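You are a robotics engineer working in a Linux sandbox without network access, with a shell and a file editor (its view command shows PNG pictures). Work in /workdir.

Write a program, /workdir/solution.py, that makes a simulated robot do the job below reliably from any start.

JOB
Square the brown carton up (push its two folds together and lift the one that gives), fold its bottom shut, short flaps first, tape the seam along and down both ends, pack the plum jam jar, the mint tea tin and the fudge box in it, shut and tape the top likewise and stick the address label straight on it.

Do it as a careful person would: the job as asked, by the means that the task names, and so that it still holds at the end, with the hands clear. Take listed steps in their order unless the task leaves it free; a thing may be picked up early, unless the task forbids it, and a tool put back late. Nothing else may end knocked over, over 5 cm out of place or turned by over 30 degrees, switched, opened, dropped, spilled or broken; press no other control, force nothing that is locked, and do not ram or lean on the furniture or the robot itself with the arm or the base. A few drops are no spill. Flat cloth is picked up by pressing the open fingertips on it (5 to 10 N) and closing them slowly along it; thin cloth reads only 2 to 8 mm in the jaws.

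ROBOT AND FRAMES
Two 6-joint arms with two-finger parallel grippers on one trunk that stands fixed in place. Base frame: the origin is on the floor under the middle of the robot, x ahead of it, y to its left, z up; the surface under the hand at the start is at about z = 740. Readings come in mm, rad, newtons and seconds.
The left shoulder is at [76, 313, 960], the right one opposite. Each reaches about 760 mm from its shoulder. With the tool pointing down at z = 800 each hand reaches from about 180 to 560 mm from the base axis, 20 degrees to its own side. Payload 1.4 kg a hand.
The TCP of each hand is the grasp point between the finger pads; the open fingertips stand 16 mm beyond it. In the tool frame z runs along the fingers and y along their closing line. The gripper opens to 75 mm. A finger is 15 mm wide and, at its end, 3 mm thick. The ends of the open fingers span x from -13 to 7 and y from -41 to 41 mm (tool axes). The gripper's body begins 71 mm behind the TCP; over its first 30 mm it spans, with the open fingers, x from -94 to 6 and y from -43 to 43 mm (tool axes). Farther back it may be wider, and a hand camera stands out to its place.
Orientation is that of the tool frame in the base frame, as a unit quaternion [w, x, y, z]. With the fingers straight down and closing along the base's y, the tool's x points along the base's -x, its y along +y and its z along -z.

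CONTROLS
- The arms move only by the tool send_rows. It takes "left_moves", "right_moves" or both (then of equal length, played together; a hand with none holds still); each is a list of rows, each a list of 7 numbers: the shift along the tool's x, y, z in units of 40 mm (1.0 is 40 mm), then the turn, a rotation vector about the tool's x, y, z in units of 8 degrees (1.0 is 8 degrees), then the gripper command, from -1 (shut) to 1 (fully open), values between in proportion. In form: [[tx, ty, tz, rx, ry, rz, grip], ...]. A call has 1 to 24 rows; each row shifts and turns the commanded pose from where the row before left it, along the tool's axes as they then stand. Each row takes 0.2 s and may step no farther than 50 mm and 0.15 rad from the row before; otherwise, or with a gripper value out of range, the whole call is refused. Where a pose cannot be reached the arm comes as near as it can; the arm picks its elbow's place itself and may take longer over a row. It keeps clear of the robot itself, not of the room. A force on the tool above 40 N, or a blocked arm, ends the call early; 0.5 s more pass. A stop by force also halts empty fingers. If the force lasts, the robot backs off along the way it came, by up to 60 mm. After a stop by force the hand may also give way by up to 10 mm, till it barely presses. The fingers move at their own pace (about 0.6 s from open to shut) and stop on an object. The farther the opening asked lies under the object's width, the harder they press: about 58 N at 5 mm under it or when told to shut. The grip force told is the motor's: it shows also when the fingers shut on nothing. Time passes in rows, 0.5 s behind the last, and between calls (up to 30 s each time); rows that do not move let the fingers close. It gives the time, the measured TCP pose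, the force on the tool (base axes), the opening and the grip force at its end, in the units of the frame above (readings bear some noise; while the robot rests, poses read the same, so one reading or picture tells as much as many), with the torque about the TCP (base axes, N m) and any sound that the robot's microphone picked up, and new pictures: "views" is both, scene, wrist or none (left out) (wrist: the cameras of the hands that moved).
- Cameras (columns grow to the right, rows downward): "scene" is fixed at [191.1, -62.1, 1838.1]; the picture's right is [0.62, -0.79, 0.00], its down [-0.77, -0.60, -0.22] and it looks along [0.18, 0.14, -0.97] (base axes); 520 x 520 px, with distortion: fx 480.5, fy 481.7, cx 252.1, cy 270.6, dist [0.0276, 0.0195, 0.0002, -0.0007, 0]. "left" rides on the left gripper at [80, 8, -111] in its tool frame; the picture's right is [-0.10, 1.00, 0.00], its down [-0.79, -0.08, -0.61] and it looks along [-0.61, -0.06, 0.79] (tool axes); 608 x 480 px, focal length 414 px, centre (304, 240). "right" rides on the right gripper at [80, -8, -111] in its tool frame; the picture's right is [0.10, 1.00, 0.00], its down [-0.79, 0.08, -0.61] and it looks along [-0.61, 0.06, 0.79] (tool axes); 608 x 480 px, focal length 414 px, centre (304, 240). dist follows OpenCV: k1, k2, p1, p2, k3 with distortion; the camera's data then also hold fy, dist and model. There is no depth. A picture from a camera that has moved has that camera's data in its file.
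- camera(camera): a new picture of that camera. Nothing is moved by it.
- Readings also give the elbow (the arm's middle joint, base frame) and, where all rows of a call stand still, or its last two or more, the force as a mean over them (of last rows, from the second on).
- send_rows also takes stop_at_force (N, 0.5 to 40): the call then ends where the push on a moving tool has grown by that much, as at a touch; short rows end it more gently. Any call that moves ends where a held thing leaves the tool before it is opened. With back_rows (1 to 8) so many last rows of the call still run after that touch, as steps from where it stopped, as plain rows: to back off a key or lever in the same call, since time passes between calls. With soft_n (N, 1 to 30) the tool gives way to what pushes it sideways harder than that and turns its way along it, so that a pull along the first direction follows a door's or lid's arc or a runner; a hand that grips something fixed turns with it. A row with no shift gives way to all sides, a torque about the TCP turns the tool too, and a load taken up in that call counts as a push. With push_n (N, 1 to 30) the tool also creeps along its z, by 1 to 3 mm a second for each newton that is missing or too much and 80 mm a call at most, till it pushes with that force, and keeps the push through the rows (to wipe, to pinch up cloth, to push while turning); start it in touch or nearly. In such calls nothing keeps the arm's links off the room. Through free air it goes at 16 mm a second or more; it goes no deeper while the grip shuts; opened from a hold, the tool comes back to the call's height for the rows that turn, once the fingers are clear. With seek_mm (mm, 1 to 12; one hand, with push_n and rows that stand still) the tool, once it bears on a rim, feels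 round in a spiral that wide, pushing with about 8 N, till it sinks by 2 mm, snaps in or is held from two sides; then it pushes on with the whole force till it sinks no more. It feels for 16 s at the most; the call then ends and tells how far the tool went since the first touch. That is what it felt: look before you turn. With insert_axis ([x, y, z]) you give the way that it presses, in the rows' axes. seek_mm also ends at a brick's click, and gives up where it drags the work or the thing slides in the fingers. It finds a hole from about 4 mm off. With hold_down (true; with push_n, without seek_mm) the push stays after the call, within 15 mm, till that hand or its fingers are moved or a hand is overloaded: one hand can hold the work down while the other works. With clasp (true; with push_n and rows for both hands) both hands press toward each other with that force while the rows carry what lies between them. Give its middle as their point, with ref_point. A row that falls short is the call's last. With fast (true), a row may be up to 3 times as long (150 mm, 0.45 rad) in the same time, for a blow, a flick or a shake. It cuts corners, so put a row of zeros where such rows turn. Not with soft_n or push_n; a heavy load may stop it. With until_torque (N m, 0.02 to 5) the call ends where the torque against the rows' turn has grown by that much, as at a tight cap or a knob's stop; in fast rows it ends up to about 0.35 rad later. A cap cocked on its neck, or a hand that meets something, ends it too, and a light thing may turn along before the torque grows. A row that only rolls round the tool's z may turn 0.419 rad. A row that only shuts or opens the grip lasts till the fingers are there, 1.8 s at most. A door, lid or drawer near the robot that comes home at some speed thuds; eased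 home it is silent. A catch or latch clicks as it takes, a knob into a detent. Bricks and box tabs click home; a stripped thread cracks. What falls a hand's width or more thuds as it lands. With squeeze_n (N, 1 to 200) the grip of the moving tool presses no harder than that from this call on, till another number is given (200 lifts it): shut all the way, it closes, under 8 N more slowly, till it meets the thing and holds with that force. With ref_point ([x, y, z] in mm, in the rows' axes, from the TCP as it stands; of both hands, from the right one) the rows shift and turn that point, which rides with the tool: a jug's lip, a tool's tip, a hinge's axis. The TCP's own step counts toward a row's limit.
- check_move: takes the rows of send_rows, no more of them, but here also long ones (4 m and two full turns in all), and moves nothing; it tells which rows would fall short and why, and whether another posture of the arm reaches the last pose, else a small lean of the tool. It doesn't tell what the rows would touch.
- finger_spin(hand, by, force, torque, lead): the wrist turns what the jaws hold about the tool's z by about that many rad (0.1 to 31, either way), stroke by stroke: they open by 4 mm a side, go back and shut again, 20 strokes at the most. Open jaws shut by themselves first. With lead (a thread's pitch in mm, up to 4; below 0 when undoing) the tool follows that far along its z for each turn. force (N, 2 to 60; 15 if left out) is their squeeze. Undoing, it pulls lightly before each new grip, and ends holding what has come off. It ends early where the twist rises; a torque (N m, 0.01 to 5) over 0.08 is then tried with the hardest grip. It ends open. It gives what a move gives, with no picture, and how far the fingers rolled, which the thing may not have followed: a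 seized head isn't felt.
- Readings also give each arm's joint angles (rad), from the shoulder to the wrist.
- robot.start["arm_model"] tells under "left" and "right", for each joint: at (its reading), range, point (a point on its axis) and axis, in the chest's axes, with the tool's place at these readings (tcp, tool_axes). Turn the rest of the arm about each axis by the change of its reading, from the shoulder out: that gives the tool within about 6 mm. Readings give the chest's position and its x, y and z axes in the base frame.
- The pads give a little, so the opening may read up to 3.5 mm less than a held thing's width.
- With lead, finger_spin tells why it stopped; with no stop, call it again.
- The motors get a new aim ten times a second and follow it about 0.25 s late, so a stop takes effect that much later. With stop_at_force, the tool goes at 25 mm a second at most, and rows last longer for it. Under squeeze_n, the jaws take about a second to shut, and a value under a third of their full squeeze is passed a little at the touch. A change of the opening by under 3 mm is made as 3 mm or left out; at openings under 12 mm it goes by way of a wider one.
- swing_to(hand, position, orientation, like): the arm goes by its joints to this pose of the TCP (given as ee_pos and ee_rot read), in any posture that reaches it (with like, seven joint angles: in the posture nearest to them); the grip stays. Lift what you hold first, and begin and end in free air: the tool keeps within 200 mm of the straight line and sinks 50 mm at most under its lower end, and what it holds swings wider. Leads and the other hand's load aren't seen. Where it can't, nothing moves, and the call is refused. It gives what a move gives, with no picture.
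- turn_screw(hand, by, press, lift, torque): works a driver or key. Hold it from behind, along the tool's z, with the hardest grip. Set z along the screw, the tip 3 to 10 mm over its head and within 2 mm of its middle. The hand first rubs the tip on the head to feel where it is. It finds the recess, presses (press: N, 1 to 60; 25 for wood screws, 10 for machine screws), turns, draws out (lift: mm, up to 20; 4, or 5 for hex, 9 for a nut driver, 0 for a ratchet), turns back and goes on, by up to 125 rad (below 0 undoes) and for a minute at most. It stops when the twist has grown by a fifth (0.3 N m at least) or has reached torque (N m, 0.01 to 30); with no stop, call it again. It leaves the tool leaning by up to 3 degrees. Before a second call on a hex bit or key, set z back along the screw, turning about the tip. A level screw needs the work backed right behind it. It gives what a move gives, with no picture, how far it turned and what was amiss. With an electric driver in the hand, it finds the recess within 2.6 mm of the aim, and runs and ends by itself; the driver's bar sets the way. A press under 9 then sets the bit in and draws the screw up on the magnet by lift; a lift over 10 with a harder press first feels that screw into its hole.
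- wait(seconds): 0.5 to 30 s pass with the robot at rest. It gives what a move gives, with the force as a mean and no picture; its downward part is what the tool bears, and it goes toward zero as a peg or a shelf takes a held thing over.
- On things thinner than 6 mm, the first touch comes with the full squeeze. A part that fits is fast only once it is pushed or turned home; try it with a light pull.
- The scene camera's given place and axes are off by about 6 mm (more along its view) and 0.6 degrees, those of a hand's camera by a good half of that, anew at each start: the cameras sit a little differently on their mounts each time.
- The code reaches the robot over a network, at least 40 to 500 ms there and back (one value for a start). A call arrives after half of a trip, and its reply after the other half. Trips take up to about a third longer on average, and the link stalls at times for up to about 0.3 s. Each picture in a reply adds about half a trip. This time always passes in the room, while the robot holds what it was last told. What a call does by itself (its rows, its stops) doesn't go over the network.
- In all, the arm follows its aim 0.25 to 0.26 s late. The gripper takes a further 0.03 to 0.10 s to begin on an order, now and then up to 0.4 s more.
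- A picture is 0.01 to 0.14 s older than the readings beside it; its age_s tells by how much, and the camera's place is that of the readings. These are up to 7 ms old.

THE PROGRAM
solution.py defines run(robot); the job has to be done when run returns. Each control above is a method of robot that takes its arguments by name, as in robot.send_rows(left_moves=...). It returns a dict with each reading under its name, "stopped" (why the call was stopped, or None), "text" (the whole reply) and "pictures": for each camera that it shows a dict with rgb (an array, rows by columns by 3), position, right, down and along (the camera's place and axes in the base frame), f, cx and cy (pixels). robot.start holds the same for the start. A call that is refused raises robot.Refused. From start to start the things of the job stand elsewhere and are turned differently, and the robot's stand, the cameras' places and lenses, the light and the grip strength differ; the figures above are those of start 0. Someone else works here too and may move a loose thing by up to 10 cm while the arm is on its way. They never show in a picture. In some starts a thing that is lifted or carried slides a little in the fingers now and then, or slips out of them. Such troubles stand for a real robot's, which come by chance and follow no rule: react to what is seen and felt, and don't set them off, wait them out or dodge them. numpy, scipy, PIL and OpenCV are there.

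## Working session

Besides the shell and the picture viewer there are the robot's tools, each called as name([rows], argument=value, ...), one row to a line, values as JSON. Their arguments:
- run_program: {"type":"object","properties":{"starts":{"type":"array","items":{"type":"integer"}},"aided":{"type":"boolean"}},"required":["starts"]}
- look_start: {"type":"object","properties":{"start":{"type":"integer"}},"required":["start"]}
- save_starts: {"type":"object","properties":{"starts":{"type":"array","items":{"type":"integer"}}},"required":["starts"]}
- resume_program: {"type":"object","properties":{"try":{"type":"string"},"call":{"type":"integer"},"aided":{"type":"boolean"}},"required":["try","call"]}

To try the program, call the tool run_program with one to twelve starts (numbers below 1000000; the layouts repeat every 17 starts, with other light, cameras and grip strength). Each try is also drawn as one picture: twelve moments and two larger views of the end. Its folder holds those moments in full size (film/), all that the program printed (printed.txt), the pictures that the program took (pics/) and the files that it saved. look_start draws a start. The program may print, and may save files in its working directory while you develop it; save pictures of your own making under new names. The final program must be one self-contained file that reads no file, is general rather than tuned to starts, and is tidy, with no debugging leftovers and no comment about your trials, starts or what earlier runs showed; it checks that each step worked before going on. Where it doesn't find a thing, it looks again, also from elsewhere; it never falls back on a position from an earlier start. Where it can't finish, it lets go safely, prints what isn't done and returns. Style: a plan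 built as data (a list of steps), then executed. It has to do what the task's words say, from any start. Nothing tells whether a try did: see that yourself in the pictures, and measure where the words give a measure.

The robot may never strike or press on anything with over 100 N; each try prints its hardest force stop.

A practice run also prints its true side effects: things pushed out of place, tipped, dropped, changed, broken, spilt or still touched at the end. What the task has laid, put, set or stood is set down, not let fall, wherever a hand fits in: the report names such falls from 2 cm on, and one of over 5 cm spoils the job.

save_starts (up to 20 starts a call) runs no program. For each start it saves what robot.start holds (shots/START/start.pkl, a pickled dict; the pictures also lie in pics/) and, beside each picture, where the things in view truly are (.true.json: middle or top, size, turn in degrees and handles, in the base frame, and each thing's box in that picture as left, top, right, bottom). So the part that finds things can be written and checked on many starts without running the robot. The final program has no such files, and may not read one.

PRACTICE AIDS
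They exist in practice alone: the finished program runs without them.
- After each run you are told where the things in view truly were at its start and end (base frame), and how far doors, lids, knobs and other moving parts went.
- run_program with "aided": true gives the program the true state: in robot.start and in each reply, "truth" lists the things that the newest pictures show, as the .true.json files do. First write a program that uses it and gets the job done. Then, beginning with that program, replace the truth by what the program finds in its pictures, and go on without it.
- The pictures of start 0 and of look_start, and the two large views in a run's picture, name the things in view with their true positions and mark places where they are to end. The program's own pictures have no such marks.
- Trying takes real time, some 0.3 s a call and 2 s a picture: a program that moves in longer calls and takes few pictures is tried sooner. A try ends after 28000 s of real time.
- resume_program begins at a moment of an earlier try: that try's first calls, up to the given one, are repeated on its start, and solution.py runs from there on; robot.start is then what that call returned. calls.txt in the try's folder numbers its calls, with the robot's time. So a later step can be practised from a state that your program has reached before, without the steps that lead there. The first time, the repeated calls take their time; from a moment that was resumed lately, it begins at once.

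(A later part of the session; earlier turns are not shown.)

```bash
cd /workdir; cat src/job.py; cat exp/aid.py; cat exp/dev.py; cat exp/all.py; cat exp/r.py; cat tools/b; cat tools/s
```

```text
# ---------------------------------------------------------------- the job

class Job(Body):
    """The robot, and what it has seen of the things and done with them."""

    def __init__(self, robot):
        super().__init__(robot)
        self.places, self.taping_places = {}, {}
        self.goods = {goods.name: goods for goods in goods_to_pack()}
        self.points = self.carton = self.seen = self.seen_at = self.gun_home = self.label = None
        self.gun_in_hand, self.strip_laid = GUN_AS_TAKEN, False

    def level(self, place):
        """The height that a thing stands at: the tray's floor or the table."""
        inside = "tray" in self.places and np.all(abs(apply(inv(flat(*self.places["tray"])), vec(*place[:2], 0))[:2]) < (95, 80))
        return TABLE + 4 * inside

    def frame(self, name):
        return flat(*self.places[name], self.level(self.places[name]) if name in self.goods else TABLE)

    def put(self, name, place):
        self.places[name] = place
        F = self.frame(name)
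        if name == "table":
            self.table = np.float32(apply(F, TABLE_OUTLINE)[:, :2])
        else:
            self.things[name] = [Balls(placed(lying_gun(place), GUN_BALLS))] if name == "gun" else KINDS[name].shapes(F)
        if name == "feeder":
            self.things["label"] = [Box(F @ pose(LABEL_OUTLINE.mean(0)), (*LABEL, 8))]

    def expect(self, carton):
        self.carton, self.things["carton"] = carton, carton.shapes()

    def back_off(self, hand):
        """Withdraw a hand from whatever it has come near to."""
        arm = self.arms[hand]
        if not arm.holds and self.room(hand, arm.q, arm.width) < 15:
            ways = unit(np.array([Z, -arm.pose[:3, 2], Z - arm.pose[:3, 2]]))
            q = ik(hand, shifted(arm.pose, ways[:, None] * vec(15, 30, 45)[:, None]))
            room = self.room(hand, q, arm.width).sum(1) - 999 * (margin(q).min(1) < 0)
            self.move(step=10, **{hand: shifted(arm.pose, 45 * ways[room.argmax()])})


def places_near(wish, *ranges):
    return nearest(grid(*ranges).T, wish, (1, 1, 2.5))


def plan_squaring(job, place):
    job.need_room(lying(place, 2).shapes(), 10)
    plan_loosening(job, lying(place, 2))
    plan_pushing(job, lying(place, 12))
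    plan_setting(job, lying(place + (7, 9, 0), 50))
    plan_standing_up(job, lying(place + (0, 8, -5), 92), (430, 50, -10))


def spare(job, plan, *args):
    """How much reach and room a plan has to spare; 0 is plenty."""
    job.worth = 0
    return job.worth if can(plan, job, *args) else -np.inf


def draw_carton_near(job):
    def plan(place):
        plan_squaring(job, place)
        plan_slide(job, job.carton, place)

    places = places_near((420, 50, -5), range(380, 501, 15), range(-40, 185, 15), range(-28, 21, 8))
    places = [place for place in places if can(job.need_room, lying(place, 2).shapes() + lying(place, FULLY_BENT).shapes(), 10)]
    here = spare(job, plan_squaring, job.carton.base())
    if here < -3:
        place = job.best_place(places, plan, 14)
        if spare(job, plan_squaring, place) > here + 1:
            slide(job, place)


def shut(place, below):
    return Carton(upright(place, below), 90, [48, 90, 48, 90] + [90 * below] * 4)


def taping_places(job, below):
    """Where the carton is best taped, standing on its open flaps or on its bottom; a good place has good ones round it."""
    if below not in job.taping_places:
        axes = range(395, 546, 15), range(-30, 96, 25), range(-32, 1, 6)
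        places = grid(*axes).T
        worths = np.maximum([spare(job, plan_gun_run, shut(place, below)) for place in places], -5)
        around = uniform_filter(worths.reshape([len(axis) for axis in axes]), 3, mode="nearest").ravel() - worths
        hopes = worths + around / 2 - norm((places - (470, 20, -15)) / (400, 150, 25))
        first = np.argsort(-hopes)[:16]
        worths = around[first] / 2 + [spare(job, plan_taping, shut(place, below)) for place in places[first]]
        job.taping_places[below] = places[first[np.argsort(-worths)]][:np.isfinite(worths).sum()]
    return job.taping_places[below]


def stand_carton_up(job):
    places = [*taping_places(job, False)[:6], *places_near((430, 40, -10), range(390, 481, 30), range(10, 101, 30), (-20, 0, 20))]
    stand_up(job, job.best_place(places, lambda place: plan_standing_up(job, job.carton, place), 3))


def bring_to_gun(job):
    places, here = taping_places(job, job.carton.taped), spare(job, plan_taping, job.carton)
    if here < -2 and len(places) and spare(job, plan_taping, shut(places[0], job.carton.taped)) > here + 1:
        shift_carton(job, places, CARTON_WEIGHT + sum(goods.weight for goods in job.goods.values() if goods.packed))


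def packing_places(job):
    def plan(job, place):
        carton = Carton(upright(place, True), 90, [0] * 4 + [90] * 4)
        job.need_room(carton.shapes(), 15)
        for goods in job.goods.values():
            job.best_of(lambda hand, grasp: plan_put_in(job, hand, goods, carton, grasp), itertools.product(HANDS, goods.grasps), 1)

    places = [*taping_places(job, True)[:6], *places_near((450, 30, -15), range(410, 491, 20), (10, 30, 50), (-20, -10))]
    return list(itertools.islice((place for place in places if can(plan, job, place)), 8))


def make_way(job):
    if job.carton.flaps[[0, 2]].max() > 4.5:
        spread_long_flaps(job)


def fold_short_flap(job, k):
    if not can(fold_flap, job, k):
        see_carton(job)
        spread_long_flaps(job)
        see_carton(job)
        fold_flap(job, k)


def fold_second_long_flap(job):
    fold_flap(job, 0 if job.carton.flaps[0] < job.carton.flaps[2] else 2)


def tape(job):
    if not job.holder("gun"):
        take_gun(job)
    tape_seam(job)


def stick_label(job):
    if not job.holder("label"):
        peel_label(job)
    lay_label(job)
    press_label(job)


def clear_hands(job):
    for hand in HANDS * 3:
        if not can(job.park, hand):
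            can(job.back_off, hand)


Step = collections.namedtuple("Step", "what do look done tries", defaults=(None, None, 3))


def closing(end):
    """The steps that shut and tape the end of the carton that is up."""
    return [
        Step(f"fold the {end}'s near short flap", lambda job: fold_short_flap(job, 3), see_carton, lambda job: job.carton.flaps[3] > 35),
        Step(f"crease the {end}'s near short flap", lambda job: crease_flap(job, 3), see_carton, lambda job: job.carton.flaps[3] > 72),
        Step(f"fold the {end}'s far short flap", lambda job: fold_short_flap(job, 1), see_carton, lambda job: job.carton.flaps[1] > 35),
        Step(f"fold the {end}'s first long flap", lambda job: fold_first_long_flap(job, 1), see_carton,
             lambda job: job.carton.flaps[[0, 2]].max() > 35 and job.carton.flaps[1] > 72),
        Step(f"fold the {end}'s second long flap", fold_second_long_flap, see_carton, lambda job: job.carton.flaps[[0, 2]].min() > 35),
        Step(f"bring the {end} within the tape gun's reach", bring_to_gun, see_carton, lambda job: can(plan_taping, job, job.carton)),
        Step(f"tape the {end}", tape, see_tape, lambda job: job.strip_laid),
        Step("lay the tape gun down", put_gun_down, None, lambda job: not job.holder("gun")),
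    ]


PLAN = [
    Step("look round", survey),
    Step("find the things", find_things),
    Step("draw the flat carton within reach", draw_carton_near, see_carton, lambda job: can(plan_squaring, job, job.carton.base()), 4),
    Step("lift the fold that gives", loosen, see_carton, lambda job: job.carton.shear > 8, 4),
    Step("push the folds together", push_folds, see_carton, lambda job: job.carton.shear > 35),
    Step("set the carton square", set_square, see_carton, lambda job: job.carton.shear > 76),
    Step("stand the carton bottom up", stand_carton_up, see_carton, lambda job: job.carton.T[2, 2] > 0.9),
    *closing("bottom"),
    Step("turn the carton on its end", lambda job: turn_on_end(job, packing_places(job)), see_carton, lambda job: job.carton.T[2, 2] < 0.5),
    Step("turn the carton open end up", lambda job: turn_open_end_up(job, packing_places(job)), see_carton, lambda job: job.carton.taped),
    Step("spread flaps that lean in", make_way, see_carton, lambda job: True),
    *[Step(f"pack the {name}", lambda job, name=name: pack(job, name), see_carton, lambda job, name=name: job.goods[name].packed, 4)
      for name in (FUDGE, JAR, TIN)],
    *closing("top"),
    Step("put the tape gun back", put_gun_back, lambda job: find(job, "gun"), gun_is_home),
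    Step("stick the label on", stick_label),
    Step("take the hands away", clear_hands, see_carton),
]


def attempt(job, what, action):
    """Gives what went wrong, if anything did."""
    try:
        action(job)
    except (Failed, job.robot.Refused) as error:
        print(f"trouble as I {what}: {error}")
        for hand in HANDS:
            with contextlib.suppress(Failed, job.robot.Refused):
                job.back_off(hand)
        return str(error)
    return None


def carry_out(job, step):
    """Do a step till it is seen to have worked; one with no check has worked when nothing went wrong in it."""
    for _ in range(step.tries):
        trouble = attempt(job, step.what, step.do)
        if step.look and all(attempt(job, "look at the work", step.look) for _ in range(2)):
            raise Failed("I cannot see how the work stands")
        if step.done(job) if step.done else not trouble:
            return
    raise Failed(trouble or "it did not work")


def leave_off(job):
    """Set down what the hands hold and take them away."""
    for hand in HANDS:
        held = job.arms[hand].holds
        if held in job.goods:
            attempt(job, "set the goods back", lambda job: set_back(job, hand, job.goods[held]))
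        elif held:
            attempt(job, f"put the {held} down", put_gun_down if held == "gun" else lay_label)
    if job.gun_home is not None and not job.holder("gun") and not gun_is_home(job):
        attempt(job, "put the tape gun back", put_gun_back)
    attempt(job, "take the hands away", clear_hands)


def run(robot):
    job = Job(robot)
    for n, step in enumerate(PLAN):
        try:
            carry_out(job, step)
        except Failed as error:
            leave_off(job)
            print(f"I could not {step.what}: {error}. Not done: {'; '.join(left.what for left in PLAN[n:])}.")
            return
    print("The carton is packed, taped and labelled.")

# ---- truth stand-ins and data collection
DRY_=lambda: globals().get('DRY')
def all_truth(job):
    t={x['name']:x for x in job.robot.start.get('truth',[])}
    for e in job.robot.log:
        for x in e['r'].get('truth',[]): t[x['name']]=x
    return t
def recent_truth(job,n):
    return {x['name']:x for e in job.robot.log[-n:] for x in e['r'].get('truth',[])}
def true_carton(t,old=None):
    W=['front','right','back','left']; fl=np.zeros(8) if old is None else old[1].copy(); sh=2.0 if old is None else old[0]; A=[];B=[]
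    for n,e in t.items():
        w=n.split()[2:]
        if not n.startswith('brown carton') or 'now' not in e: continue
        if w[1]=='wall': sh=180-e['now'] if w[0]=='back' else e['now']
        else: fl[W.index(w[0])+4*(w[1]=='top')]=e['now']
    S=Carton(np.eye(4),sh,fl).shapes()
    for n,e in t.items():
        w=n.split()[2:]
        if not n.startswith('brown carton') or w==['inside']: continue
        k=0 if not w else W.index(w[0])+{'wall':0,'bottom':4,'top':8}[w[1]]
        A.append(S[k].T[:3,3]); B.append(e['centre'])
        if 'axis' in e and k>3: A.append(Carton(np.eye(4),sh,fl).frames()[k,:3,3]); B.append(e['pivot'])
    A,B=np.array(A),np.array(B,float); R=Rotation.align_vectors(B-B.mean(0),A-A.mean(0))[0].as_matrix()
    return pose(B.mean(0)-R@A.mean(0),R),sh,fl
def carton_of(job,t):
    T,sh,fl=true_carton(t,getattr(job,'_tc',None)); job._tc=(sh,fl)
    V=[Carton(T,sh,fl),Carton(T@turned(rx(180)),180-sh,fl[[6,5,4,7,2,1,0,3]])]
    V+=[Carton(c.T@turned(rz(180)),c.shear,c.flaps[[2,3,0,1,6,7,4,5]]) for c in V]
    return min(V,key=lambda c:gap(c.T,job.carton.T)[1])
def cstr(c): return ' '.join(f"at {c.T[:3,3].round()} x{(c.T[:3,0]*100).round()} z{(c.T[:3,2]*100).round()} sh{c.shear:.0f} fl{c.flaps.astype(int)}".replace('.','').split())
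def peek(job,cams=('scene',),say=True):
    t={}
    for c in cams: t.update(truth(job,c))
    c=carton_of(job,t)
    if say: print('  ',job.robot.n,cstr(c))
    return c
def keep(job,kind,**d):
    os.makedirs('data',exist_ok=True)
    with open(f'data/{job.robot.n:04d}_{kind}.pkl','wb') as f: _P(f).dump(dict(d,step=getattr(job,'_what',''),things=job.things,places=dict(job.places),poses={h:a.pose for h,a in job.arms.items()}))
def true_places(t):
    P={n:vec(*t[n]['centre'][:2],t[n]['yaw']) for n in (FUDGE,JAR,TIN) if n in t}
    if 'gift tray' in t: P['tray']=vec(*t['gift tray']['centre'][:2],t['gift tray']['yaw'])
    if 'address label' in t: e=t['address label']; P['feeder']=vec(*apply(flat(*e['centre'][:2],e['yaw']+90),-57*X)[:2],e['yaw']+90)
    if 'blue tape gun' in t: e=t['blue tape gun']; P['gun']=vec(*e['handles'][0][:2],e['yaw'])
    return P
def miss(job,name):
    p=true_places(all_truth(job)).get(name)
    if p is None or name not in job.places: return ''
    e=job.places[name]-p; e[2]=wrap(e[2],180)*(name not in(JAR,TIN)); return e
def _logged(f):
    def g(job,*a,**k):
        r=f(job,*a,**k); name=[x for x in a if isinstance(x,str) and x in KINDS][0]
        if f.__name__=='locate' and len(a[1])<5: keep(job,'locate',views=a[1],name=name,truth=all_truth(job),ok=r,centre=a[2])
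        e=miss(job,name)
        if not r or len(e) and abs(e).max()>4: print('    ',job.robot.n,f.__name__,name,r,job.places.get(name),'err',e)
        return r
    return g
locate,see_near=_logged(locate),_logged(see_near)
_look=Body.look
def look(job,camera):
    v=_look(job,camera); job.robot.views=job.robot.__dict__.get('views',[])[-4:]+[v]; return v
Body.look=look
_see_carton,_see_gun,_see_goods,_shows=see_carton,see_gun_in_hand,see_goods_in_hand,tape_shows
def see_carton(job):
    if job.seen is job.carton and job.seen_at==job.moves: return
    e,n0,before=job.carton,job.robot.n,job.seen
    try: _see_carton(job)
    except Failed: keep(job,'lost',views=job.robot.views,expected=e,seen=before,truth=recent_truth(job,job.robot.n-n0)); raise
    t=recent_truth(job,job.robot.n-n0); c=job.carton; o=''; true=None
    try:
        true=carton_of(job,t); d=(c.T[:3,3]-true.T[:3,3]); o=' | err %.0f %.0f° sh%.0f fl%s'%(norm(d),gap(c.T,true.T)[1],c.shear-true.shear,(c.flaps-true.flaps)[:4].astype(int))
        if norm(d)<3.5 and gap(c.T,true.T)[1]<2 and abs(c.shear-true.shear)<4 and abs(c.flaps-true.flaps)[:4].max()<6: o=''
    except Exception: pass
    keep(job,'carton',views=job.views,expected=e,seen=before,found=c,true=true,truth=t,holds=job.arms['right'].holds)
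    print('    ',job.robot.n,' '.join(f"{c.T[:3,3].round()} y{wrap(bearing(c.T[:,1])-90,180):.0f} sh{c.shear:.0f} {c.flaps[:4].astype(int)}{o}".replace('.','').split()))
    for n,g in job.goods.items():
        if g.packed and n in t and n in job._what: print('      ',n,apply(inv(c.T),t[n]['centre']),'tilt',t[n].get('tilt'))
def tape_shows(job):
    r=_shows(job)
    if not r: print('     tape does not show')
    return r
def see_gun_in_hand(job):
    T=job.arms['right'].pose; n0=job.robot.n; _see_gun(job); G=T@job.gun_in_hand; t=recent_truth(job,job.robot.n-n0).get('blue tape gun')
    keep(job,'gunheld',views=job.robot.views[-3:],G=G,T=T,truth=t,carton=job.carton)
    if t:
        h,c=apply(inv(G),t['handles'][0][:3]),apply(inv(G),t['centre'])-(93.5,16,0); print('     gun',apply(inv(GUN_AS_TAKEN)@job.gun_in_hand,ROLLER)-ROLLER,'err',c+(c-h)*1.4)
def see_goods_in_hand(job,hand,goods):
    T=job.arms[hand].pose; n0=job.robot.n; F0=T@inv(goods.grasp); _see_goods(job,hand,goods); F=T@inv(goods.grasp); t=recent_truth(job,job.robot.n-n0).get(goods.name)
    keep(job,'goodsheld',views=job.robot.views[-2:],name=goods.name,F=F0,found=F,T=T,truth=t,carton=job.carton); m=goods.size[2]/2*Z
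    if t: print('     held',apply(inv(F0)@F,m)-m,'err',apply(inv(F),t['centre'])-m,'tilt',t.get('tilt'),round(np.degrees(np.arccos(F[2,2]))),'w',job.arms[hand].width)
def main(job):
    first=getattr(job,'_next',0); job.sounds=[]
    for n,step in list(enumerate(PLAN))[first:globals().get('LAST',99)]:
        if step.look and step.look.__name__=='see_carton': step=step._replace(look=see_carton)
        job._what=step.what; n0=job.robot.n; print(f'-- {n} {step.what}')
        try: carry_out(job,step)
        except Failed as e: print('GAVE UP',e); leave_off(job); return
        job._next=n+1
        if n==1: keep(job,'survey',points=job.points,truth=all_truth(job))
        if job.robot.n>n0: mark(job,str(n+1))
    print('DONE')
JOB=Job

# ================================================================ development only
import pickle, json, os, time, traceback
np.set_printoptions(precision=1,suppress=True,linewidth=170)
_log=open('out.txt','w')
def print(*a): _log.write(' '.join(str(x) for x in a)+'\n'); _log.flush()
RESUME=None
_tr=open('trace.txt','w')
class Spy:
    def __init__(s,robot,n): s.robot=robot; s.start=robot.start; s.n=n; s.log=[]; s.Refused=robot.Refused; s.last=robot.start
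    def __getattr__(s,name):
        def f(**kw):
            r=getattr(s.robot,name)(**kw); s.n+=1; s.last=r
            s.log.append(dict(n=s.n,name=name,r={k:v for k,v in r.items() if k!='pictures'}))
            if 'left_joint angles' in r and s.job:
                import sys; fr=sys._getframe(1)
                while fr.f_code.co_name in('call','move','grip','grasp','ease','<dictcomp>'): fr=fr.f_back
                o=f'{s.n} {fr.f_code.co_name}:{fr.f_lineno} t{r["time_s"]:.0f}'
                for h,a in s.job.arms.items():
                    a.read(r)
                    if h+'_moves' in kw or kw.get('hand')==h or name=='wait': o+=f' {h[0]} {apply(a.pose,TOE)} F{a.effort(TOE)} w{a.width:.0f}'
                s.log[-1]['order']={h:(ik(h,a.command),a.heading.copy(),ik(h,a.aim)-a.offset) for h,a in s.job.arms.items()}
                _tr.write(' '.join(o.split())+'\n'); _tr.flush()
            if r.get('stopped'): print('  STOP',s.n,r['stopped'][:150])
            for l in r.get('text','').split('\n')[1:]:
                if ':' not in l[:50] and l.strip() or 'sound' in l or 'heard' in l and not re.fullmatch('heard: (rip,? ?)+',l.strip()): print('  NOTE',s.n,l[:150])
            return r
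        return f
class _P(pickle.Pickler):
    def reducer_override(s,o):
        if isinstance(o,type) and globals().get(o.__name__) is o and o.__module__==Spy.__module__: return (_cls,(o.__name__,))
        return NotImplemented
    def persistent_id(s,o): return '_cls' if o is _cls else None
def _cls(n): return globals()[n]
class _U(pickle.Unpickler):
    def persistent_load(s,p): return _cls
def mark(job,name):
    d=dict(job.__dict__); d.pop('robot'); d['views']=d['views'] if name=='1' else []; d['_base']=dict(BASE_SHIFT)
    with open(f'state_{name}.pkl','wb') as f: _P(f).dump((job.robot.n,d))
    print('== mark',name,'call',job.robot.n,'t',[e['r']['time_s'] for e in [{'r':{'time_s':0}}]+job.robot.log if 'time_s' in e['r']][-1],'real %.0f'%(time.time()-_t0))
def _rundir(run):
    import glob
    n,_,s=str(run).partition('_')
    return glob.glob(f'/workdir/runs/{int(n):03d}_'+(f'start{s}' if s else '*'))[0]
def load_state(run,name):
    return _U(open(_rundir(run)+f'/state_{name}.pkl','rb')).load()
def call_time(run,name):
    return float(re.search(r'== mark %s call \d+ t (\S+)'%name,open(_rundir(run)+'/out.txt').read())[1])
_t0=time.time()
def show(job,*hs):
    for h in hs or HANDS:
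        a=job.arms[h]; print('  ',job.robot.n,h[0],'tip',a.tip,'e',a.pose[:3,3]-a.aim[:3,3],rotvec(a.pose[:3,:3]@a.aim[:3,:3].T),'F',a.effort(),'w',a.width)
def truth(job,cam='scene'):
    return {t['name']:t for t in job.call('camera',camera=cam).get('truth',[])}
def angles(t):
    o=[]
    for n,e in t.items():
        if n=='brown carton': o.append('C%s y%s t%s'%([int(x) for x in e['centre']],e['yaw'],e['tilt']))
        elif n.startswith('brown carton') and 'now' in e and (abs(e['now'])>3 or 'wall' in n) and n[13:]!='back wall': o.append(''.join(w[0] for w in n.split()[2:])+'=%d'%e['now'])
    print('     A',' '.join(sorted(o)))
def run(robot):
    job=JOB(robot); job.robot=Spy(robot,0); job.robot.job=job
    if RESUME:
        job.robot.n,d=load_state(*min(RESUME,key=lambda r:abs(call_time(*r)-robot.start['time_s']))); job.__dict__.update(d); BASE_SHIFT.update(d['_base'])
        for n,g in getattr(job,'goods',{}).items(): g.opening=g.size[1]+19
    try: main(job)
    except Exception: print(traceback.format_exc()[-900:])
    finally: pickle.dump(job.robot.log,open('log.pkl','wb'))
JOB=Body
def step(f,job,*a):
    try: return f(job,*a)
    except Failed as e:
        if not globals().get('DRY'): raise
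        print('# dry',f.__name__,e)

RESUME=[('87_6','17')]
#!/bin/bash
cd /workdir; cat $(cat src/ORDER) exp/dev.py exp/aid.py $1 > solution.py; python3 - <<'P'
g={'__name__':'sol'}; import os; s=open('solution.py').read(); os.makedirs('/tmp/dry',exist_ok=True); os.chdir('/tmp/dry'); exec(compile(s,'solution.py','exec'),g)
for r in g['RESUME'] or (): print('resume',os.path.basename(g['_rundir'](r[0])),'call',g['load_state'](*r)[0],g['call_time'](*r))
P
python3 tools/undef.py solution.py
#!/bin/bash
# short summary of a run: tools/s 86 [filter]
cd /workdir; for d in runs/$(printf %03d ${1%%_*})_*${2:-}; do echo "## $d"; grep -v "^== mark" $d/out.txt | cut -c1-${W:-150} | tail -n ${N:-200}; grep "^== mark" $d/out.txt | tail -1; done
```

```bash
cd /workdir; cat src/kin.py src/carton.py
```

```text
import collections
import contextlib
import itertools
import re

import cv2
import numpy as np
from scipy.ndimage import uniform_filter
from scipy.spatial.distance import cdist
from scipy.spatial.transform import Rotation

# ---------------------------------------------------------------- geometry (mm, degrees)

X, Y, Z = np.eye(3)
HANDS = ("left", "right")
OTHER = {"left": "right", "right": "left"}
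FINGERS_DOWN = np.diag([-1.0, 1.0, -1.0])


class Failed(Exception):
    """A step could not be done."""


class Blocked(Failed):
    """No free way was found; nothing has moved."""


def can(plan, *args):
    with contextlib.suppress(Failed):
        plan(*args)
        return True
    return False


def vec(*a):
    return np.array(a, float)


def norm(v):
    return np.linalg.norm(v, axis=-1)


def unit(v):
    v = np.asarray(v, float)
    return v / norm(v)[..., None]


def sin(deg):
    return np.sin(np.radians(deg))


def cos(deg):
    return np.cos(np.radians(deg))


def bearing(v):
    return np.degrees(np.arctan2(v[1], v[0]))


def wrap(deg, period=360.0):
    return (deg + period / 2) % period - period / 2


def about(k, rad):
    """Rotation matrices about the k-th axis."""
    c, s = np.cos(rad), np.sin(rad)
    i, j = (k + 1) % 3, (k + 2) % 3
    R = np.zeros(np.shape(rad) + (3, 3))
    R[..., k, k] = 1
    R[..., i, i] = R[..., j, j] = c
    R[..., i, j], R[..., j, i] = -s, s
    return R


def rx(deg):
    return about(0, np.radians(deg))


def ry(deg):
    return about(1, np.radians(deg))


def rz(deg):
    return about(2, np.radians(deg))


def rotvec(R):
    return np.degrees(Rotation.from_matrix(R).as_rotvec())


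def from_rotvec(deg):
    return Rotation.from_rotvec(np.radians(deg)).as_matrix()


def pose(p=(0, 0, 0), R=np.eye(3)):
    p = np.asarray(p, float)
    T = np.zeros(np.broadcast_shapes(p.shape[:-1], R.shape[:-2]) + (4, 4))
    T[..., :3, :3], T[..., :3, 3], T[..., 3, 3] = R, p, 1
    return T


def flat(x, y, yaw=0.0, z=0.0):
    return pose(np.stack(np.broadcast_arrays(x, y, z), -1), rz(yaw))


def inv(T):
    return np.linalg.inv(T)


def apply(T, p):
    return np.asarray(p, float) @ T[:3, :3].T + T[:3, 3]


def shifted(T, d):
    return pose(T[..., :3, 3] + d, T[..., :3, :3])


def blend(A, B, s):
    return pose(A[:3, 3] * (1 - s) + B[:3, 3] * s,
                A[:3, :3] @ from_rotvec(s * rotvec(A[:3, :3].T @ B[:3, :3])))


def gap(A, B):
    """Distance and angle between two poses."""
    return norm(A[:3, 3] - B[:3, 3]), norm(rotvec(A[:3, :3].T @ B[:3, :3]))


def turned(R):
    return pose((0, 0, 0), R)


def axes_zx(z, x):
    z = unit(z)
    x = unit(x - z * np.sum(x * z, -1, keepdims=True))
    return np.stack([x, np.cross(z, x), z], -1)


def down(yaw=0.0, lean=0.0, roll=0.0):
    """Fingers down; lean swings the tips towards yaw, roll turns the hand about its fingers."""
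    return rz(yaw) @ ry(-np.asarray(lean)) @ rz(roll) @ FINGERS_DOWN


def grid(*values):
    """All combinations of the values, one array for each."""
    if min(map(len, values)) == 0:
        raise Failed("no way to do it is left")
    return np.array(list(itertools.product(*values)), float).T


def nearest(options, wish, scale=1.0):
    return options[np.argsort(norm((options - wish) * scale), kind="stable")]


# ---------------------------------------------------------------- arm model (joints in rad)

SIDE = {"left": -1.0, "right": 1.0}
LOW = vec(-2.583, -1.536, 0.035, -1.536, 0.035, -2.059)
HIGH = vec(3.019, 2.059, 3.054, 1.536, 3.107, 2.059)
STIFFNESS = vec(80, 80, 80, 10, 10, 10)
UPPER, FORE, FORE_UP, WRIST, REACH, CRANK = 264.0, 245.0, 60.0, 74.0, 166.3, 44.0
TOOL_AT_ZERO = np.column_stack([-Z, Y, X])
BASE_SHIFT = {hand: np.zeros(3) for hand in HANDS}  # set by the calibration


def arm_base(hand):
    return vec(60.0, -300.0 * SIDE[hand], 960.0) + BASE_SHIFT[hand]


def chain(hand, q):
    """Tool pose, a point on each joint's axis, and each axis."""
    s, q = SIDE[hand], np.moveaxis(q, -1, 0)
    R1 = about(2, s * q[0])
    shoulder = arm_base(hand) + R1 @ (20.0 * X)
    elbow = shoulder + R1 @ about(1, q[1]) @ (UPPER * Z)
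    pitch = q[1] + q[2] - np.pi / 2
    wrist = elbow + R1 @ about(1, pitch) @ vec(FORE, 0, FORE_UP)
    R4 = R1 @ about(1, pitch + q[3])
    centre = wrist + R4 @ (WRIST * X)
    R = R4 @ about(2, -s * (q[4] - np.pi / 2)) @ about(0, s * q[5]) @ TOOL_AT_ZERO
    across = R1[..., 1]
    points = np.stack([0 * centre + arm_base(hand), shoulder, elbow, wrist, centre, centre], -2)
    axes = np.stack([s * R1[..., 2], across, across, across, -s * R4[..., 2], s * R[..., 2]], -2)
    return pose(centre + R @ vec(CRANK, 0, REACH), R), points, axes


def fk(hand, q):
    return chain(hand, q)[0]


def ik(hand, T):
    """Joint angles of the elbow-up posture; beyond reach the elbow comes out straight."""
    s, R = SIDE[hand], T[..., :3, :3]
    w = T[..., :3, 3] - R @ vec(CRANK, 0, REACH) - arm_base(hand)
    a = np.arctan2(w[..., 1], w[..., 0])
    M = about(2, -a) @ R @ TOOL_AT_ZERO.T
    pitch = np.arctan2(-M[..., 2, 0], M[..., 0, 0])
    pitch = pitch + 2 * np.pi * (pitch < -np.pi / 2)
    r = norm(w[..., :2]) - 20.0 - WRIST * np.cos(pitch)
    h = w[..., 2] + WRIST * np.sin(pitch)
    d, fore = np.hypot(r, h), np.hypot(FORE, FORE_UP)
    q2 = np.arctan2(r, h) - np.arccos(np.clip((UPPER**2 + d * d - fore**2) / (2 * UPPER * d), -1, 1))
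    q3 = np.arccos(np.clip((d * d - UPPER**2 - fore**2) / (2 * UPPER * fore), -1, 1)) + np.arctan2(FORE_UP, FORE)
    return np.stack([s * a, q2, q3, pitch - q2 - q3 + np.pi / 2,
                     np.pi / 2 - s * np.arcsin(np.clip(M[..., 1, 0], -1, 1)),
                     s * np.arctan2(-M[..., 1, 2], M[..., 1, 1])], -1)


def margin(q):
    """How far the joints stand inside their ranges and the arm's stretch."""
    return np.minimum(np.minimum(q - LOW, HIGH - q).min(-1), q[..., 2] - 0.45)


def torques(hand, q, force, point):
    _, p, a = chain(hand, q)
    lever = (np.asarray(point)[..., None, :] - p) / 1000.0
    return np.sum(a * np.cross(lever, np.asarray(force)[..., None, :]), -1)


def give(hand, T, direction):
    """By how many mm the fingertips yield to a newton."""
    return 1000 * np.sum(torques(hand, ik(hand, T), direction, T[..., :3, 3]) ** 2 / STIFFNESS, -1)


def loaded(hand, T, force, point=(-3.0, 0.0, 16.0)):
    """The aim with which the soft arm stands at T while it exerts force at a point of the tool."""
    q = ik(hand, T)
    return fk(hand, q + torques(hand, q, force, T[..., :3, :3] @ point + T[..., :3, 3]) / STIFFNESS)

# ---------------------------------------------------------------- the carton's shape

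LONG, SHORT, BOARD, FLAP = 220.0, 150.0, 3.5, 76.0
WALL_LENGTH = vec(LONG, SHORT, LONG, SHORT)
HALF_DEPTH = vec(50.5, 47.0, 50.5, 47.0)
LYING = np.column_stack([-Y, Z, -X])


def panel_frames(shear, flaps):
    """Frames of the four walls, then of the upper and the lower flaps: x along the hinge, y inward, z outward."""
    shear, flaps = np.asarray(shear, float)[..., None], np.asarray(flaps, float)
    across = vec(-1, 0, 1, 0) * SHORT / 2
    walls = flat(vec(0, 1, 0, -1) * LONG / 2 + across * cos(shear), across * sin(shear),
                 vec(0, 0, 180, 180) + vec(0, 1, 0, 1) * shear)
    upper = walls @ pose(HALF_DEPTH[:, None] * Z, rx(-flaps[..., :4]))
    lower = walls @ turned(ry(180)) @ pose(HALF_DEPTH[:, None] * Z, rx(-flaps[..., 4:]))
    return np.concatenate(np.broadcast_arrays(walls, upper, lower), -3)


def lying_pose(place, shear):
    """The carton's frame when it lies on the wall whose middle is at place (x, y, yaw), its bottom to the robot."""
    offset = np.stack(np.broadcast_arrays(0.0, -SHORT / 2 * cos(shear), TABLE + BOARD + SHORT / 2 * sin(shear)), -1)
    return flat(*place) @ pose(offset, LYING)


class Carton:
    """Walls 0 and 2 are the long ones. Flaps 0 to 3 are at the end being worked on; 0 degrees is open, 90 shut."""

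    def __init__(self, T, shear=90.0, flaps=(0,) * 8):
        self.T, self.shear, self.flaps = T, shear, np.array(flaps, float)

    @property
    def taped(self):
        return self.flaps[4:].min() > 60

    def frames(self):
        return self.T @ panel_frames(self.shear, self.flaps)

    def shapes(self, but=()):
        parts = [((0, -BOARD / 2, 0), (a, BOARD, 2 * h)) for a, h in zip(WALL_LENGTH, HALF_DEPTH)]
        parts += [((0, -BOARD / 2, FLAP / 2), (a - 2 * BOARD, BOARD, FLAP)) for a in np.tile(WALL_LENGTH, 2)]
        return [Box(F @ pose(p), size) for k, (F, (p, size)) in enumerate(zip(self.frames(), parts)) if k not in but]

    def base(self):
        """Place (x, y, yaw) of the wall that the lying carton rests on."""
        return vec(*self.frames()[0, :2, 3], bearing(-self.T[:3, 2]))
```

```bash
cd /workdir; cat src/arm.py
```

```text
# ---------------------------------------------------------------- moving the arms

FRICTION_LAG = np.radians([0.25, 0.55, 0.54, 0.45, 0.42, 0.32])
ROWS_PER_CALL = 24
CAMERA_PLACE = vec(80, 0, -111)
SIGHT_ANGLE = 21.0
PARKED = vec(-0.52, -0.6, 2.0, 1.15, 0.87, -1.5)


class Arm:
    """One arm. Its aim and pose are true ones; its command is in terms of the motors' readings."""

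    def __init__(self, hand, reply):
        self.hand = hand
        self.offset = np.zeros(6)
        self.mount = np.eye(4)
        self.trim = np.zeros(6)
        self.opening = OPEN
        self.unload()
        self.read(reply)
        self.halt()

    def unload(self):
        self.holds, self.load, self.weight = None, NOTHING, (0.0, np.zeros(3))

    def read(self, reply):
        self.reading = np.array(reply[self.hand + "_joint angles"])[[0, 1, 3, 4, 5, 6]]
        self.width = reply[self.hand + "_grip_width"]

    def halt(self):
        """After a stop the command is about where the arm stands."""
        self.command, self.aim, self.unsure = fk(self.hand, self.reading), self.pose, True
        self.heading = np.zeros(6)

    def recalibrate(self, offset, mount, shift):
        aim, command = ik(self.hand, self.aim) - self.offset, ik(self.hand, self.command)
        self.offset, self.mount, BASE_SHIFT[self.hand] = offset, mount, shift
        self.aim, self.command = fk(self.hand, aim + offset), fk(self.hand, command)

    @property
    def q(self):
        return self.reading + self.offset

    @property
    def pose(self):
        return fk(self.hand, self.q)

    @property
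    def tip(self):
        return apply(self.pose, TIP)

    def balls(self):
        return body(self.hand, self.q, self.width, self.load)

    def effort(self, point=TIP):
        """The force that the arm exerts at a point of the tool, from how far it trails its aim."""
        arms = np.array([torques(self.hand, self.q, f, apply(self.pose, point)) for f in np.eye(3)]).T
        weight = 1 / (STIFFNESS * FRICTION_LAG)
        lag = ik(self.hand, self.aim) - self.q
        return np.linalg.lstsq(arms * weight[:, None], lag * STIFFNESS * weight, rcond=None)[0]

    def weigh(self):
        weight, middle = self.weight
        self.weight = weight + np.clip(self.effort(middle)[2], -weight / 2, weight / 2), middle

    def learn(self, share):
        """In free air, take a share of what the joints fall short into the coming commands."""
        short = ik(self.hand, self.aim) - self.q
        if np.abs(short).max() < 0.06:
            self.trim = np.clip(self.trim + share * short, -0.06, 0.06)

    def rows(self, aims, openings):
        """The rows that lead through the aims, leaning against the joints' friction."""
        rows = []
        for T, self.opening in zip(aims, openings):
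            q = ik(self.hand, T)
            self.heading = np.clip(self.heading + (q - ik(self.hand, self.aim)) / 0.0015, -1, 1)
            sag = torques(self.hand, q, self.weight[0] * Z, apply(T, self.weight[1])) / STIFFNESS
            order = q - self.offset + self.heading * FRICTION_LAG + self.trim + sag
            command = fk(self.hand, np.clip(order, LOW + 0.01, HIGH - 0.01))
            command = blend(self.command, command, 1 / max(*(gap(self.command, command) / vec(49, 8.5)), 1))
            D = inv(self.command) @ command
            rows.append([*(D[:3, 3] / 40).tolist(), *(rotvec(D[:3, :3]) / 8).tolist(), 2 * self.opening / OPEN - 1])
            self.command, self.aim = command, T
        return rows


class Body:
    """Both arms, the cameras, and what is known to stand in the way."""

    def __init__(self, robot):
        self.robot = robot
        self.arms = {h: Arm(h, robot.start) for h in HANDS}
        self.things = {"table": [TABLETOP]}
        self.rng = np.random.default_rng(0)
        self.worth, self.moves, self.sounds = 0.0, 0, []
        self.tints, self.scene_error = {}, np.eye(4)

    def call(self, name, **args):
        reply = getattr(self.robot, name)(**args)
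        self.moves += name != "camera"
        self.sounds += re.findall(r"\w+", reply.get("heard") or "")
        if "left_joint angles" in reply:
            for arm in self.arms.values():
                arm.read(reply)
        return reply

    def shapes(self, but=()):
        return TRUNK + [s for name, parts in self.things.items() if name not in but for s in parts]

    def move(self, step=25.0, turn=6.0, hold=0, opening=None, ramp=False, squeeze=None, **paths):
        """Lead one hand or both straight through their poses; with ramp the opening changes in step with them."""
        paths = {h: np.reshape(p, (-1, 4, 4)) for h, p in paths.items()}
        aims = {h: [self.arms[h].aim] for h in paths}
        for k in range(len(next(iter(paths.values())))):
            n = int(max(np.max(gap(aims[h][-1], paths[h][k]) / vec(step, turn)) for h in paths) - 1e-3) + 1
            for h in paths:
                aims[h] += [blend(aims[h][-1], paths[h][k], i / n) for i in range(1, n + 1)]
        openings = {}
        for h in paths:
            shares = np.minimum(np.arange(1, len(aims[h]) + hold) / (len(aims[h]) - 1 if ramp else 1), 1)
            openings[h] = self.arms[h].opening + shares * (0 if opening is None else opening - self.arms[h].opening)
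            aims[h] = aims[h][1:] + aims[h][-1:] * hold
            if margin(ik(h, np.array(aims[h]))).min() < -0.1:
                raise Failed(f"the {h} arm cannot reach")
        extra = {"squeeze_n": squeeze} if squeeze else {}
        done = 0
        while done < len(aims[h]):
            rows = {h + "_moves": self.arms[h].rows(aims[h][done:done + ROWS_PER_CALL], openings[h][done:].tolist()) for h in paths}
            reply, played = self.call("send_rows", **rows, **extra), ROWS_PER_CALL
            if reply["stopped"] or opening is None and "out of reach" in reply["text"]:
                for h in paths:
                    self.arms[h].halt()
                slipped = re.search(r"row (\d+).*left the tool", reply["stopped"] or "")
                if not slipped:
                    raise Failed(reply["stopped"] or "the arm fell short of its way")
                for arm in (self.arms[h] for h in paths if self.arms[h].holds):
                    what = arm.holds
                    arm.unload()
                    raise Failed(f"the {what} slipped out of the fingers")
                played = int(slipped[1])
            done += played

    def grasp(self, hand, narrowest, widest, what, away, squeeze=200):
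        """Shut the hand on a thing of a known width; having missed it, open and go away."""
        arm, opening = self.arms[hand], self.arms[hand].opening
        if not (can(self.grip, hand, 0, squeeze) and narrowest < arm.width < widest):
            self.release(hand, opening, away)
            raise Failed(f"the fingers missed the {what}")
        arm.holds = what
        self.things.pop(what, None)

    def holder(self, what):
        return next((hand for hand in HANDS if self.arms[hand].holds == what), None)

    def grip(self, hand, opening, squeeze=200):
        arm, before = self.arms[hand], np.inf
        self.move(opening=opening, squeeze=squeeze, hold=1, **{hand: arm.aim})
        while squeeze < 200 and arm.width < before - 1:
            before = arm.width
            self.call("wait", seconds=0.5)
        return arm.width

    def release(self, hand, opening, *away):
        """Open the hand and withdraw it. Opening under load shifts the command, so it is set anew afterwards."""
        arm = self.arms[hand]
        arm.unload()
        self.move(hold=1, **{hand: arm.aim})
        self.grip(hand, opening)
        self.move(step=20, **{hand: away})
        self.swing(hand, ik(hand, arm.aim))

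    def ease(self, **goals):
        """In free air, go in stages, each of which makes up for what the one before fell short."""
        starts = {h: self.arms[h].aim for h in goals}
        for share in (0.45, 0.75, 1):
            self.move(step=10, hold=1, **{h: blend(starts[h], T, share) for h, T in goals.items()})
            for h in goals:
                self.arms[h].learn(0.7)

    def swing(self, hand, q):
        """Go by the joints, which also makes the command exactly known."""
        arm = self.arms[hand]
        order = np.clip(q - arm.offset, LOW + 0.05, HIGH - 0.05)
        T = fk(hand, order)
        self.call("swing_to", hand=hand, position=(T[:3, 3] - BASE_SHIFT[hand]).tolist(),
                  like=np.insert(order, 2, 0).tolist(),
                  orientation=np.roll(Rotation.from_matrix(T[:3, :3]).as_quat(), 1).tolist())
        arm.command, arm.aim, arm.unsure = T, fk(hand, order + arm.offset), False

    def room(self, hand, q, opening, but=(), touching=(), holding=(), load=None, other=None, near=(), avoid=()):
        """The clearance of postures from the things, the other arm and the shapes to avoid.

        The fingers may be holding some things, and their tips touching some things and the shapes in near.
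        """
        balls = body(hand, q, opening, self.arms[hand].load if load is None else load)
        shapes = [*self.shapes((*but, *touching, *holding)), *avoid]
        arms = [] if "arm" in but else [Balls(bulky(self.arms[OTHER[hand]].balls() if other is None else other))]
        lean = balls[..., N_TIP:, :].copy()
        lean[..., :N_FINGER - N_TIP, 3] -= 9
        return np.min([clearance(balls, shapes), clearance(bulky(balls), arms),
                       clearance(lean, [*near, *(s for n in touching for s in self.things[n])]),
                       clearance(balls[..., N_FINGER:, :], [s for n in holding for s in self.things[n]])], 0)

    def travel(self, hand, T, opening=None, but=(), step=40.0):
        """Go to a pose by a free way."""
        arm = self.arms[hand]
        widths = {arm.width, arm.width if opening is None else opening}
        start = ik(hand, arm.aim)
        path = find_path(start, ik(hand, T),
                         lambda q: np.min([self.room(hand, q, w, but) for w in widths], 0) - 18, self.rng)
        q = np.vstack([between(a, b, 0.02)[1:] for a, b in zip(path, path[1:])])
        poses, aims = fk(hand, q), [arm.aim]
        for A, B in zip(poses, poses[1:]):
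            if np.max(gap(aims[-1], B) / vec(step, step / 6)) > 1:
                aims.append(A)
        self.move(step=42, turn=7, hold=1, opening=opening, **{hand: aims[1:] + [T]})
        if not arm.unsure:
            arm.learn(0.6)
        elif self.room(hand, arm.q, arm.width) > 15:
            self.swing(hand, ik(hand, T))

    def look(self, camera):
        """A picture of a hand's camera or of the scene's, placed where the camera truly is."""
        view = View(self.call("camera", camera=camera)["pictures"][camera])
        view.tint = self.tints.get(camera)
        if camera in HANDS:
            arm = self.arms[camera]
            view.hand, view.reading = camera, arm.reading
            view.held = inv(shifted(fk(camera, arm.reading), -BASE_SHIFT[camera])) @ view.T
            view.T = arm.pose @ view.held @ arm.mount
            view.mask_jaws(arm.width)
        else:
            view.T = self.scene_error @ view.T
            view.mask_points(apply(CHEST.T, LATTICE * CHEST.half))
        for hand in set(HANDS) - {camera}:
            view.mask_balls(body(hand, self.arms[hand].q, self.arms[hand].width))
        return view

    def choose(self, hand, paths, opening, cost=0.0, want=15.0, also=(), avoid=(), others=(), push=None, **how):
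        """Of the paths (options by poses) the one that the arm does with most to spare, and its worth.

        The worth is 0 less the cost where there is plenty of reach and room, and under -5 where either is lacking.
        For each pose, also may list shapes that only the fingertips are to touch, avoid those that nothing is to,
        and others where the other arm is then.
        The aims that make the hand push with a force have to keep off the robot itself, too.
        """
        q = ik(hand, paths)
        reach = margin(q - self.arms[hand].offset).min(-1)
        hope = np.minimum(reach, 0.3) / 0.3 - 1 - cost - 10 * (reach < 0.09)
        order, best = np.argsort(-hope), (None, -5.01)
        for part in np.array_split(order, len(order) // 250 + 1):
            worth = hope[part]
            for k in np.argsort(np.arange(q.shape[1])[::-1] % 3, kind="stable"):
                part, worth = part[worth > best[1]], worth[worth > best[1]]
                if len(part):
                    then = {name: values[k] for name, values in dict(near=also, avoid=avoid, other=others).items() if values}
                    room = self.room(hand, q[part, k], opening, **how, **then)
                    worth = np.minimum(worth, hope[part] + 2 * np.minimum(room, want) / want - 2 - 5 * (room < 0))
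            if len(part) and push is not None:
                aims = ik(hand, loaded(hand, paths[part], push))
                worth -= 6 * ((clearance(body(hand, aims, opening), TRUNK) < 8) | (margin(aims) < 0)).any(1)
            if len(part):
                best = max(best, (part[worth.argmax()], worth.max()), key=lambda option: option[1])
        return best

    def best(self, hand, paths, *args, **how):
        k, worth = self.choose(hand, paths, *args, **how) if len(paths) else (None, -9)
        if worth < -5:
            raise Failed(f"no room or reach for the {hand} hand")
        self.worth += worth
        return paths[k]

    def best_of(self, plan, options, enough=None):
        """Of the plans that can be made for the options (or of the first so many), the one with most to spare."""
        before, rated = self.worth, []
        for option in options:
            self.worth = before
            with contextlib.suppress(Failed):
                made = plan(*option)
                rated.append((self.worth, made))
            if len(rated) == enough:
                break
        if not rated:
            raise Failed("no room or reach for the hands")
        self.worth, made = max(rated, key=lambda option: option[0])
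        return made

    def best_place(self, places, plan, enough=12):
        return self.best_of(lambda *place: (plan(vec(*place)), vec(*place)), places, enough)[1]

    def feel_down(self, **poses):
        """Set the fingertips down from above their poses; gives the poses at the height where they landed."""
        self.ease(**{h: shifted(T, 8 * Z) for h, T in poses.items()})
        self.move(step=4, hold=1, **{h: [T, loaded(h, shifted(T, -2 * Z), -2.5 * Z, TOE)] for h, T in poses.items()})
        return {h: shifted(T, Z * (apply(self.arms[h].pose, TOE) - apply(T, TOE))) for h, T in poses.items()}

    def look_at(self, hand, target, distance, yaw=None, dip=55.0, roll=0.0, but=()):
        """A picture of the target from about that far, looking along yaw and down by dip."""
        opening = self.arms[hand].opening if self.arms[hand].holds else OPEN
        if yaw is None:
            yaw = bearing(target - arm_base(hand))
        far, turn, tilt, twist = grid((0.85, 1, 1.2), range(-60, 61, 15), range(-24, 25, 12), range(-60, 61, 30))
        R = down(yaw + turn, 90 - dip - tilt, roll + twist) @ ry(SIGHT_ANGLE)
        sight = down(yaw + turn, 90 - dip - tilt)[:, :, 2]
        eye = target - sight * (distance * far)[:, None]
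        poses = pose(eye - R @ CAMERA_PLACE, R)
        line = np.linspace(eye, target, 8, axis=1)[:, :-1]
        hidden = clearance(np.insert(line, 3, 50, -1), [Balls(self.arms[OTHER[hand]].balls())]) < 0
        cost = np.abs(turn) / 90 + np.abs(tilt) / 50 + np.abs(twist) / 100 + 2 * np.abs(far - 1) + 2 * hidden
        T, = self.best(hand, poses[:, None], opening, cost, want=35, but=but)
        self.travel(hand, T, opening, but)
        return self.look(hand)

    def park(self, hand):
        """Take a hand out of the way, to where its camera still sees the work."""
        if np.abs(self.arms[hand].q - PARKED).max() > 0.06 or self.arms[hand].opening:
            self.travel(hand, fk(hand, PARKED), 0)

    def reach(self, poses, opening):
        """Bring both hands to their poses, first the one whose way is free."""
        openings = opening if isinstance(opening, dict) else dict.fromkeys(poses, opening)
        try:
            for hand, T in poses.items():
                self.travel(hand, T, openings[hand])
        except Blocked:
            self.park(list(poses)[-1])
            for hand, T in poses.items():
                self.travel(hand, T, openings[hand])

    def need_room(self, boxes, spare, but=()):
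        points = np.vstack([apply(b.T, LATTICE * b.half) for b in boxes])
        room = clearance(np.c_[points, np.zeros(len(points))], self.shapes(("table", "carton", *but)))
        if room < spare:
            raise Failed("no room for the carton")
        self.worth += min(room, 40) / 40 - 1

    def need_table(self, *points):
        if min(cv2.pointPolygonTest(self.table, (p[0], p[1]), True) for p in points) < 12:
            raise Failed("too near the table's edge")
```

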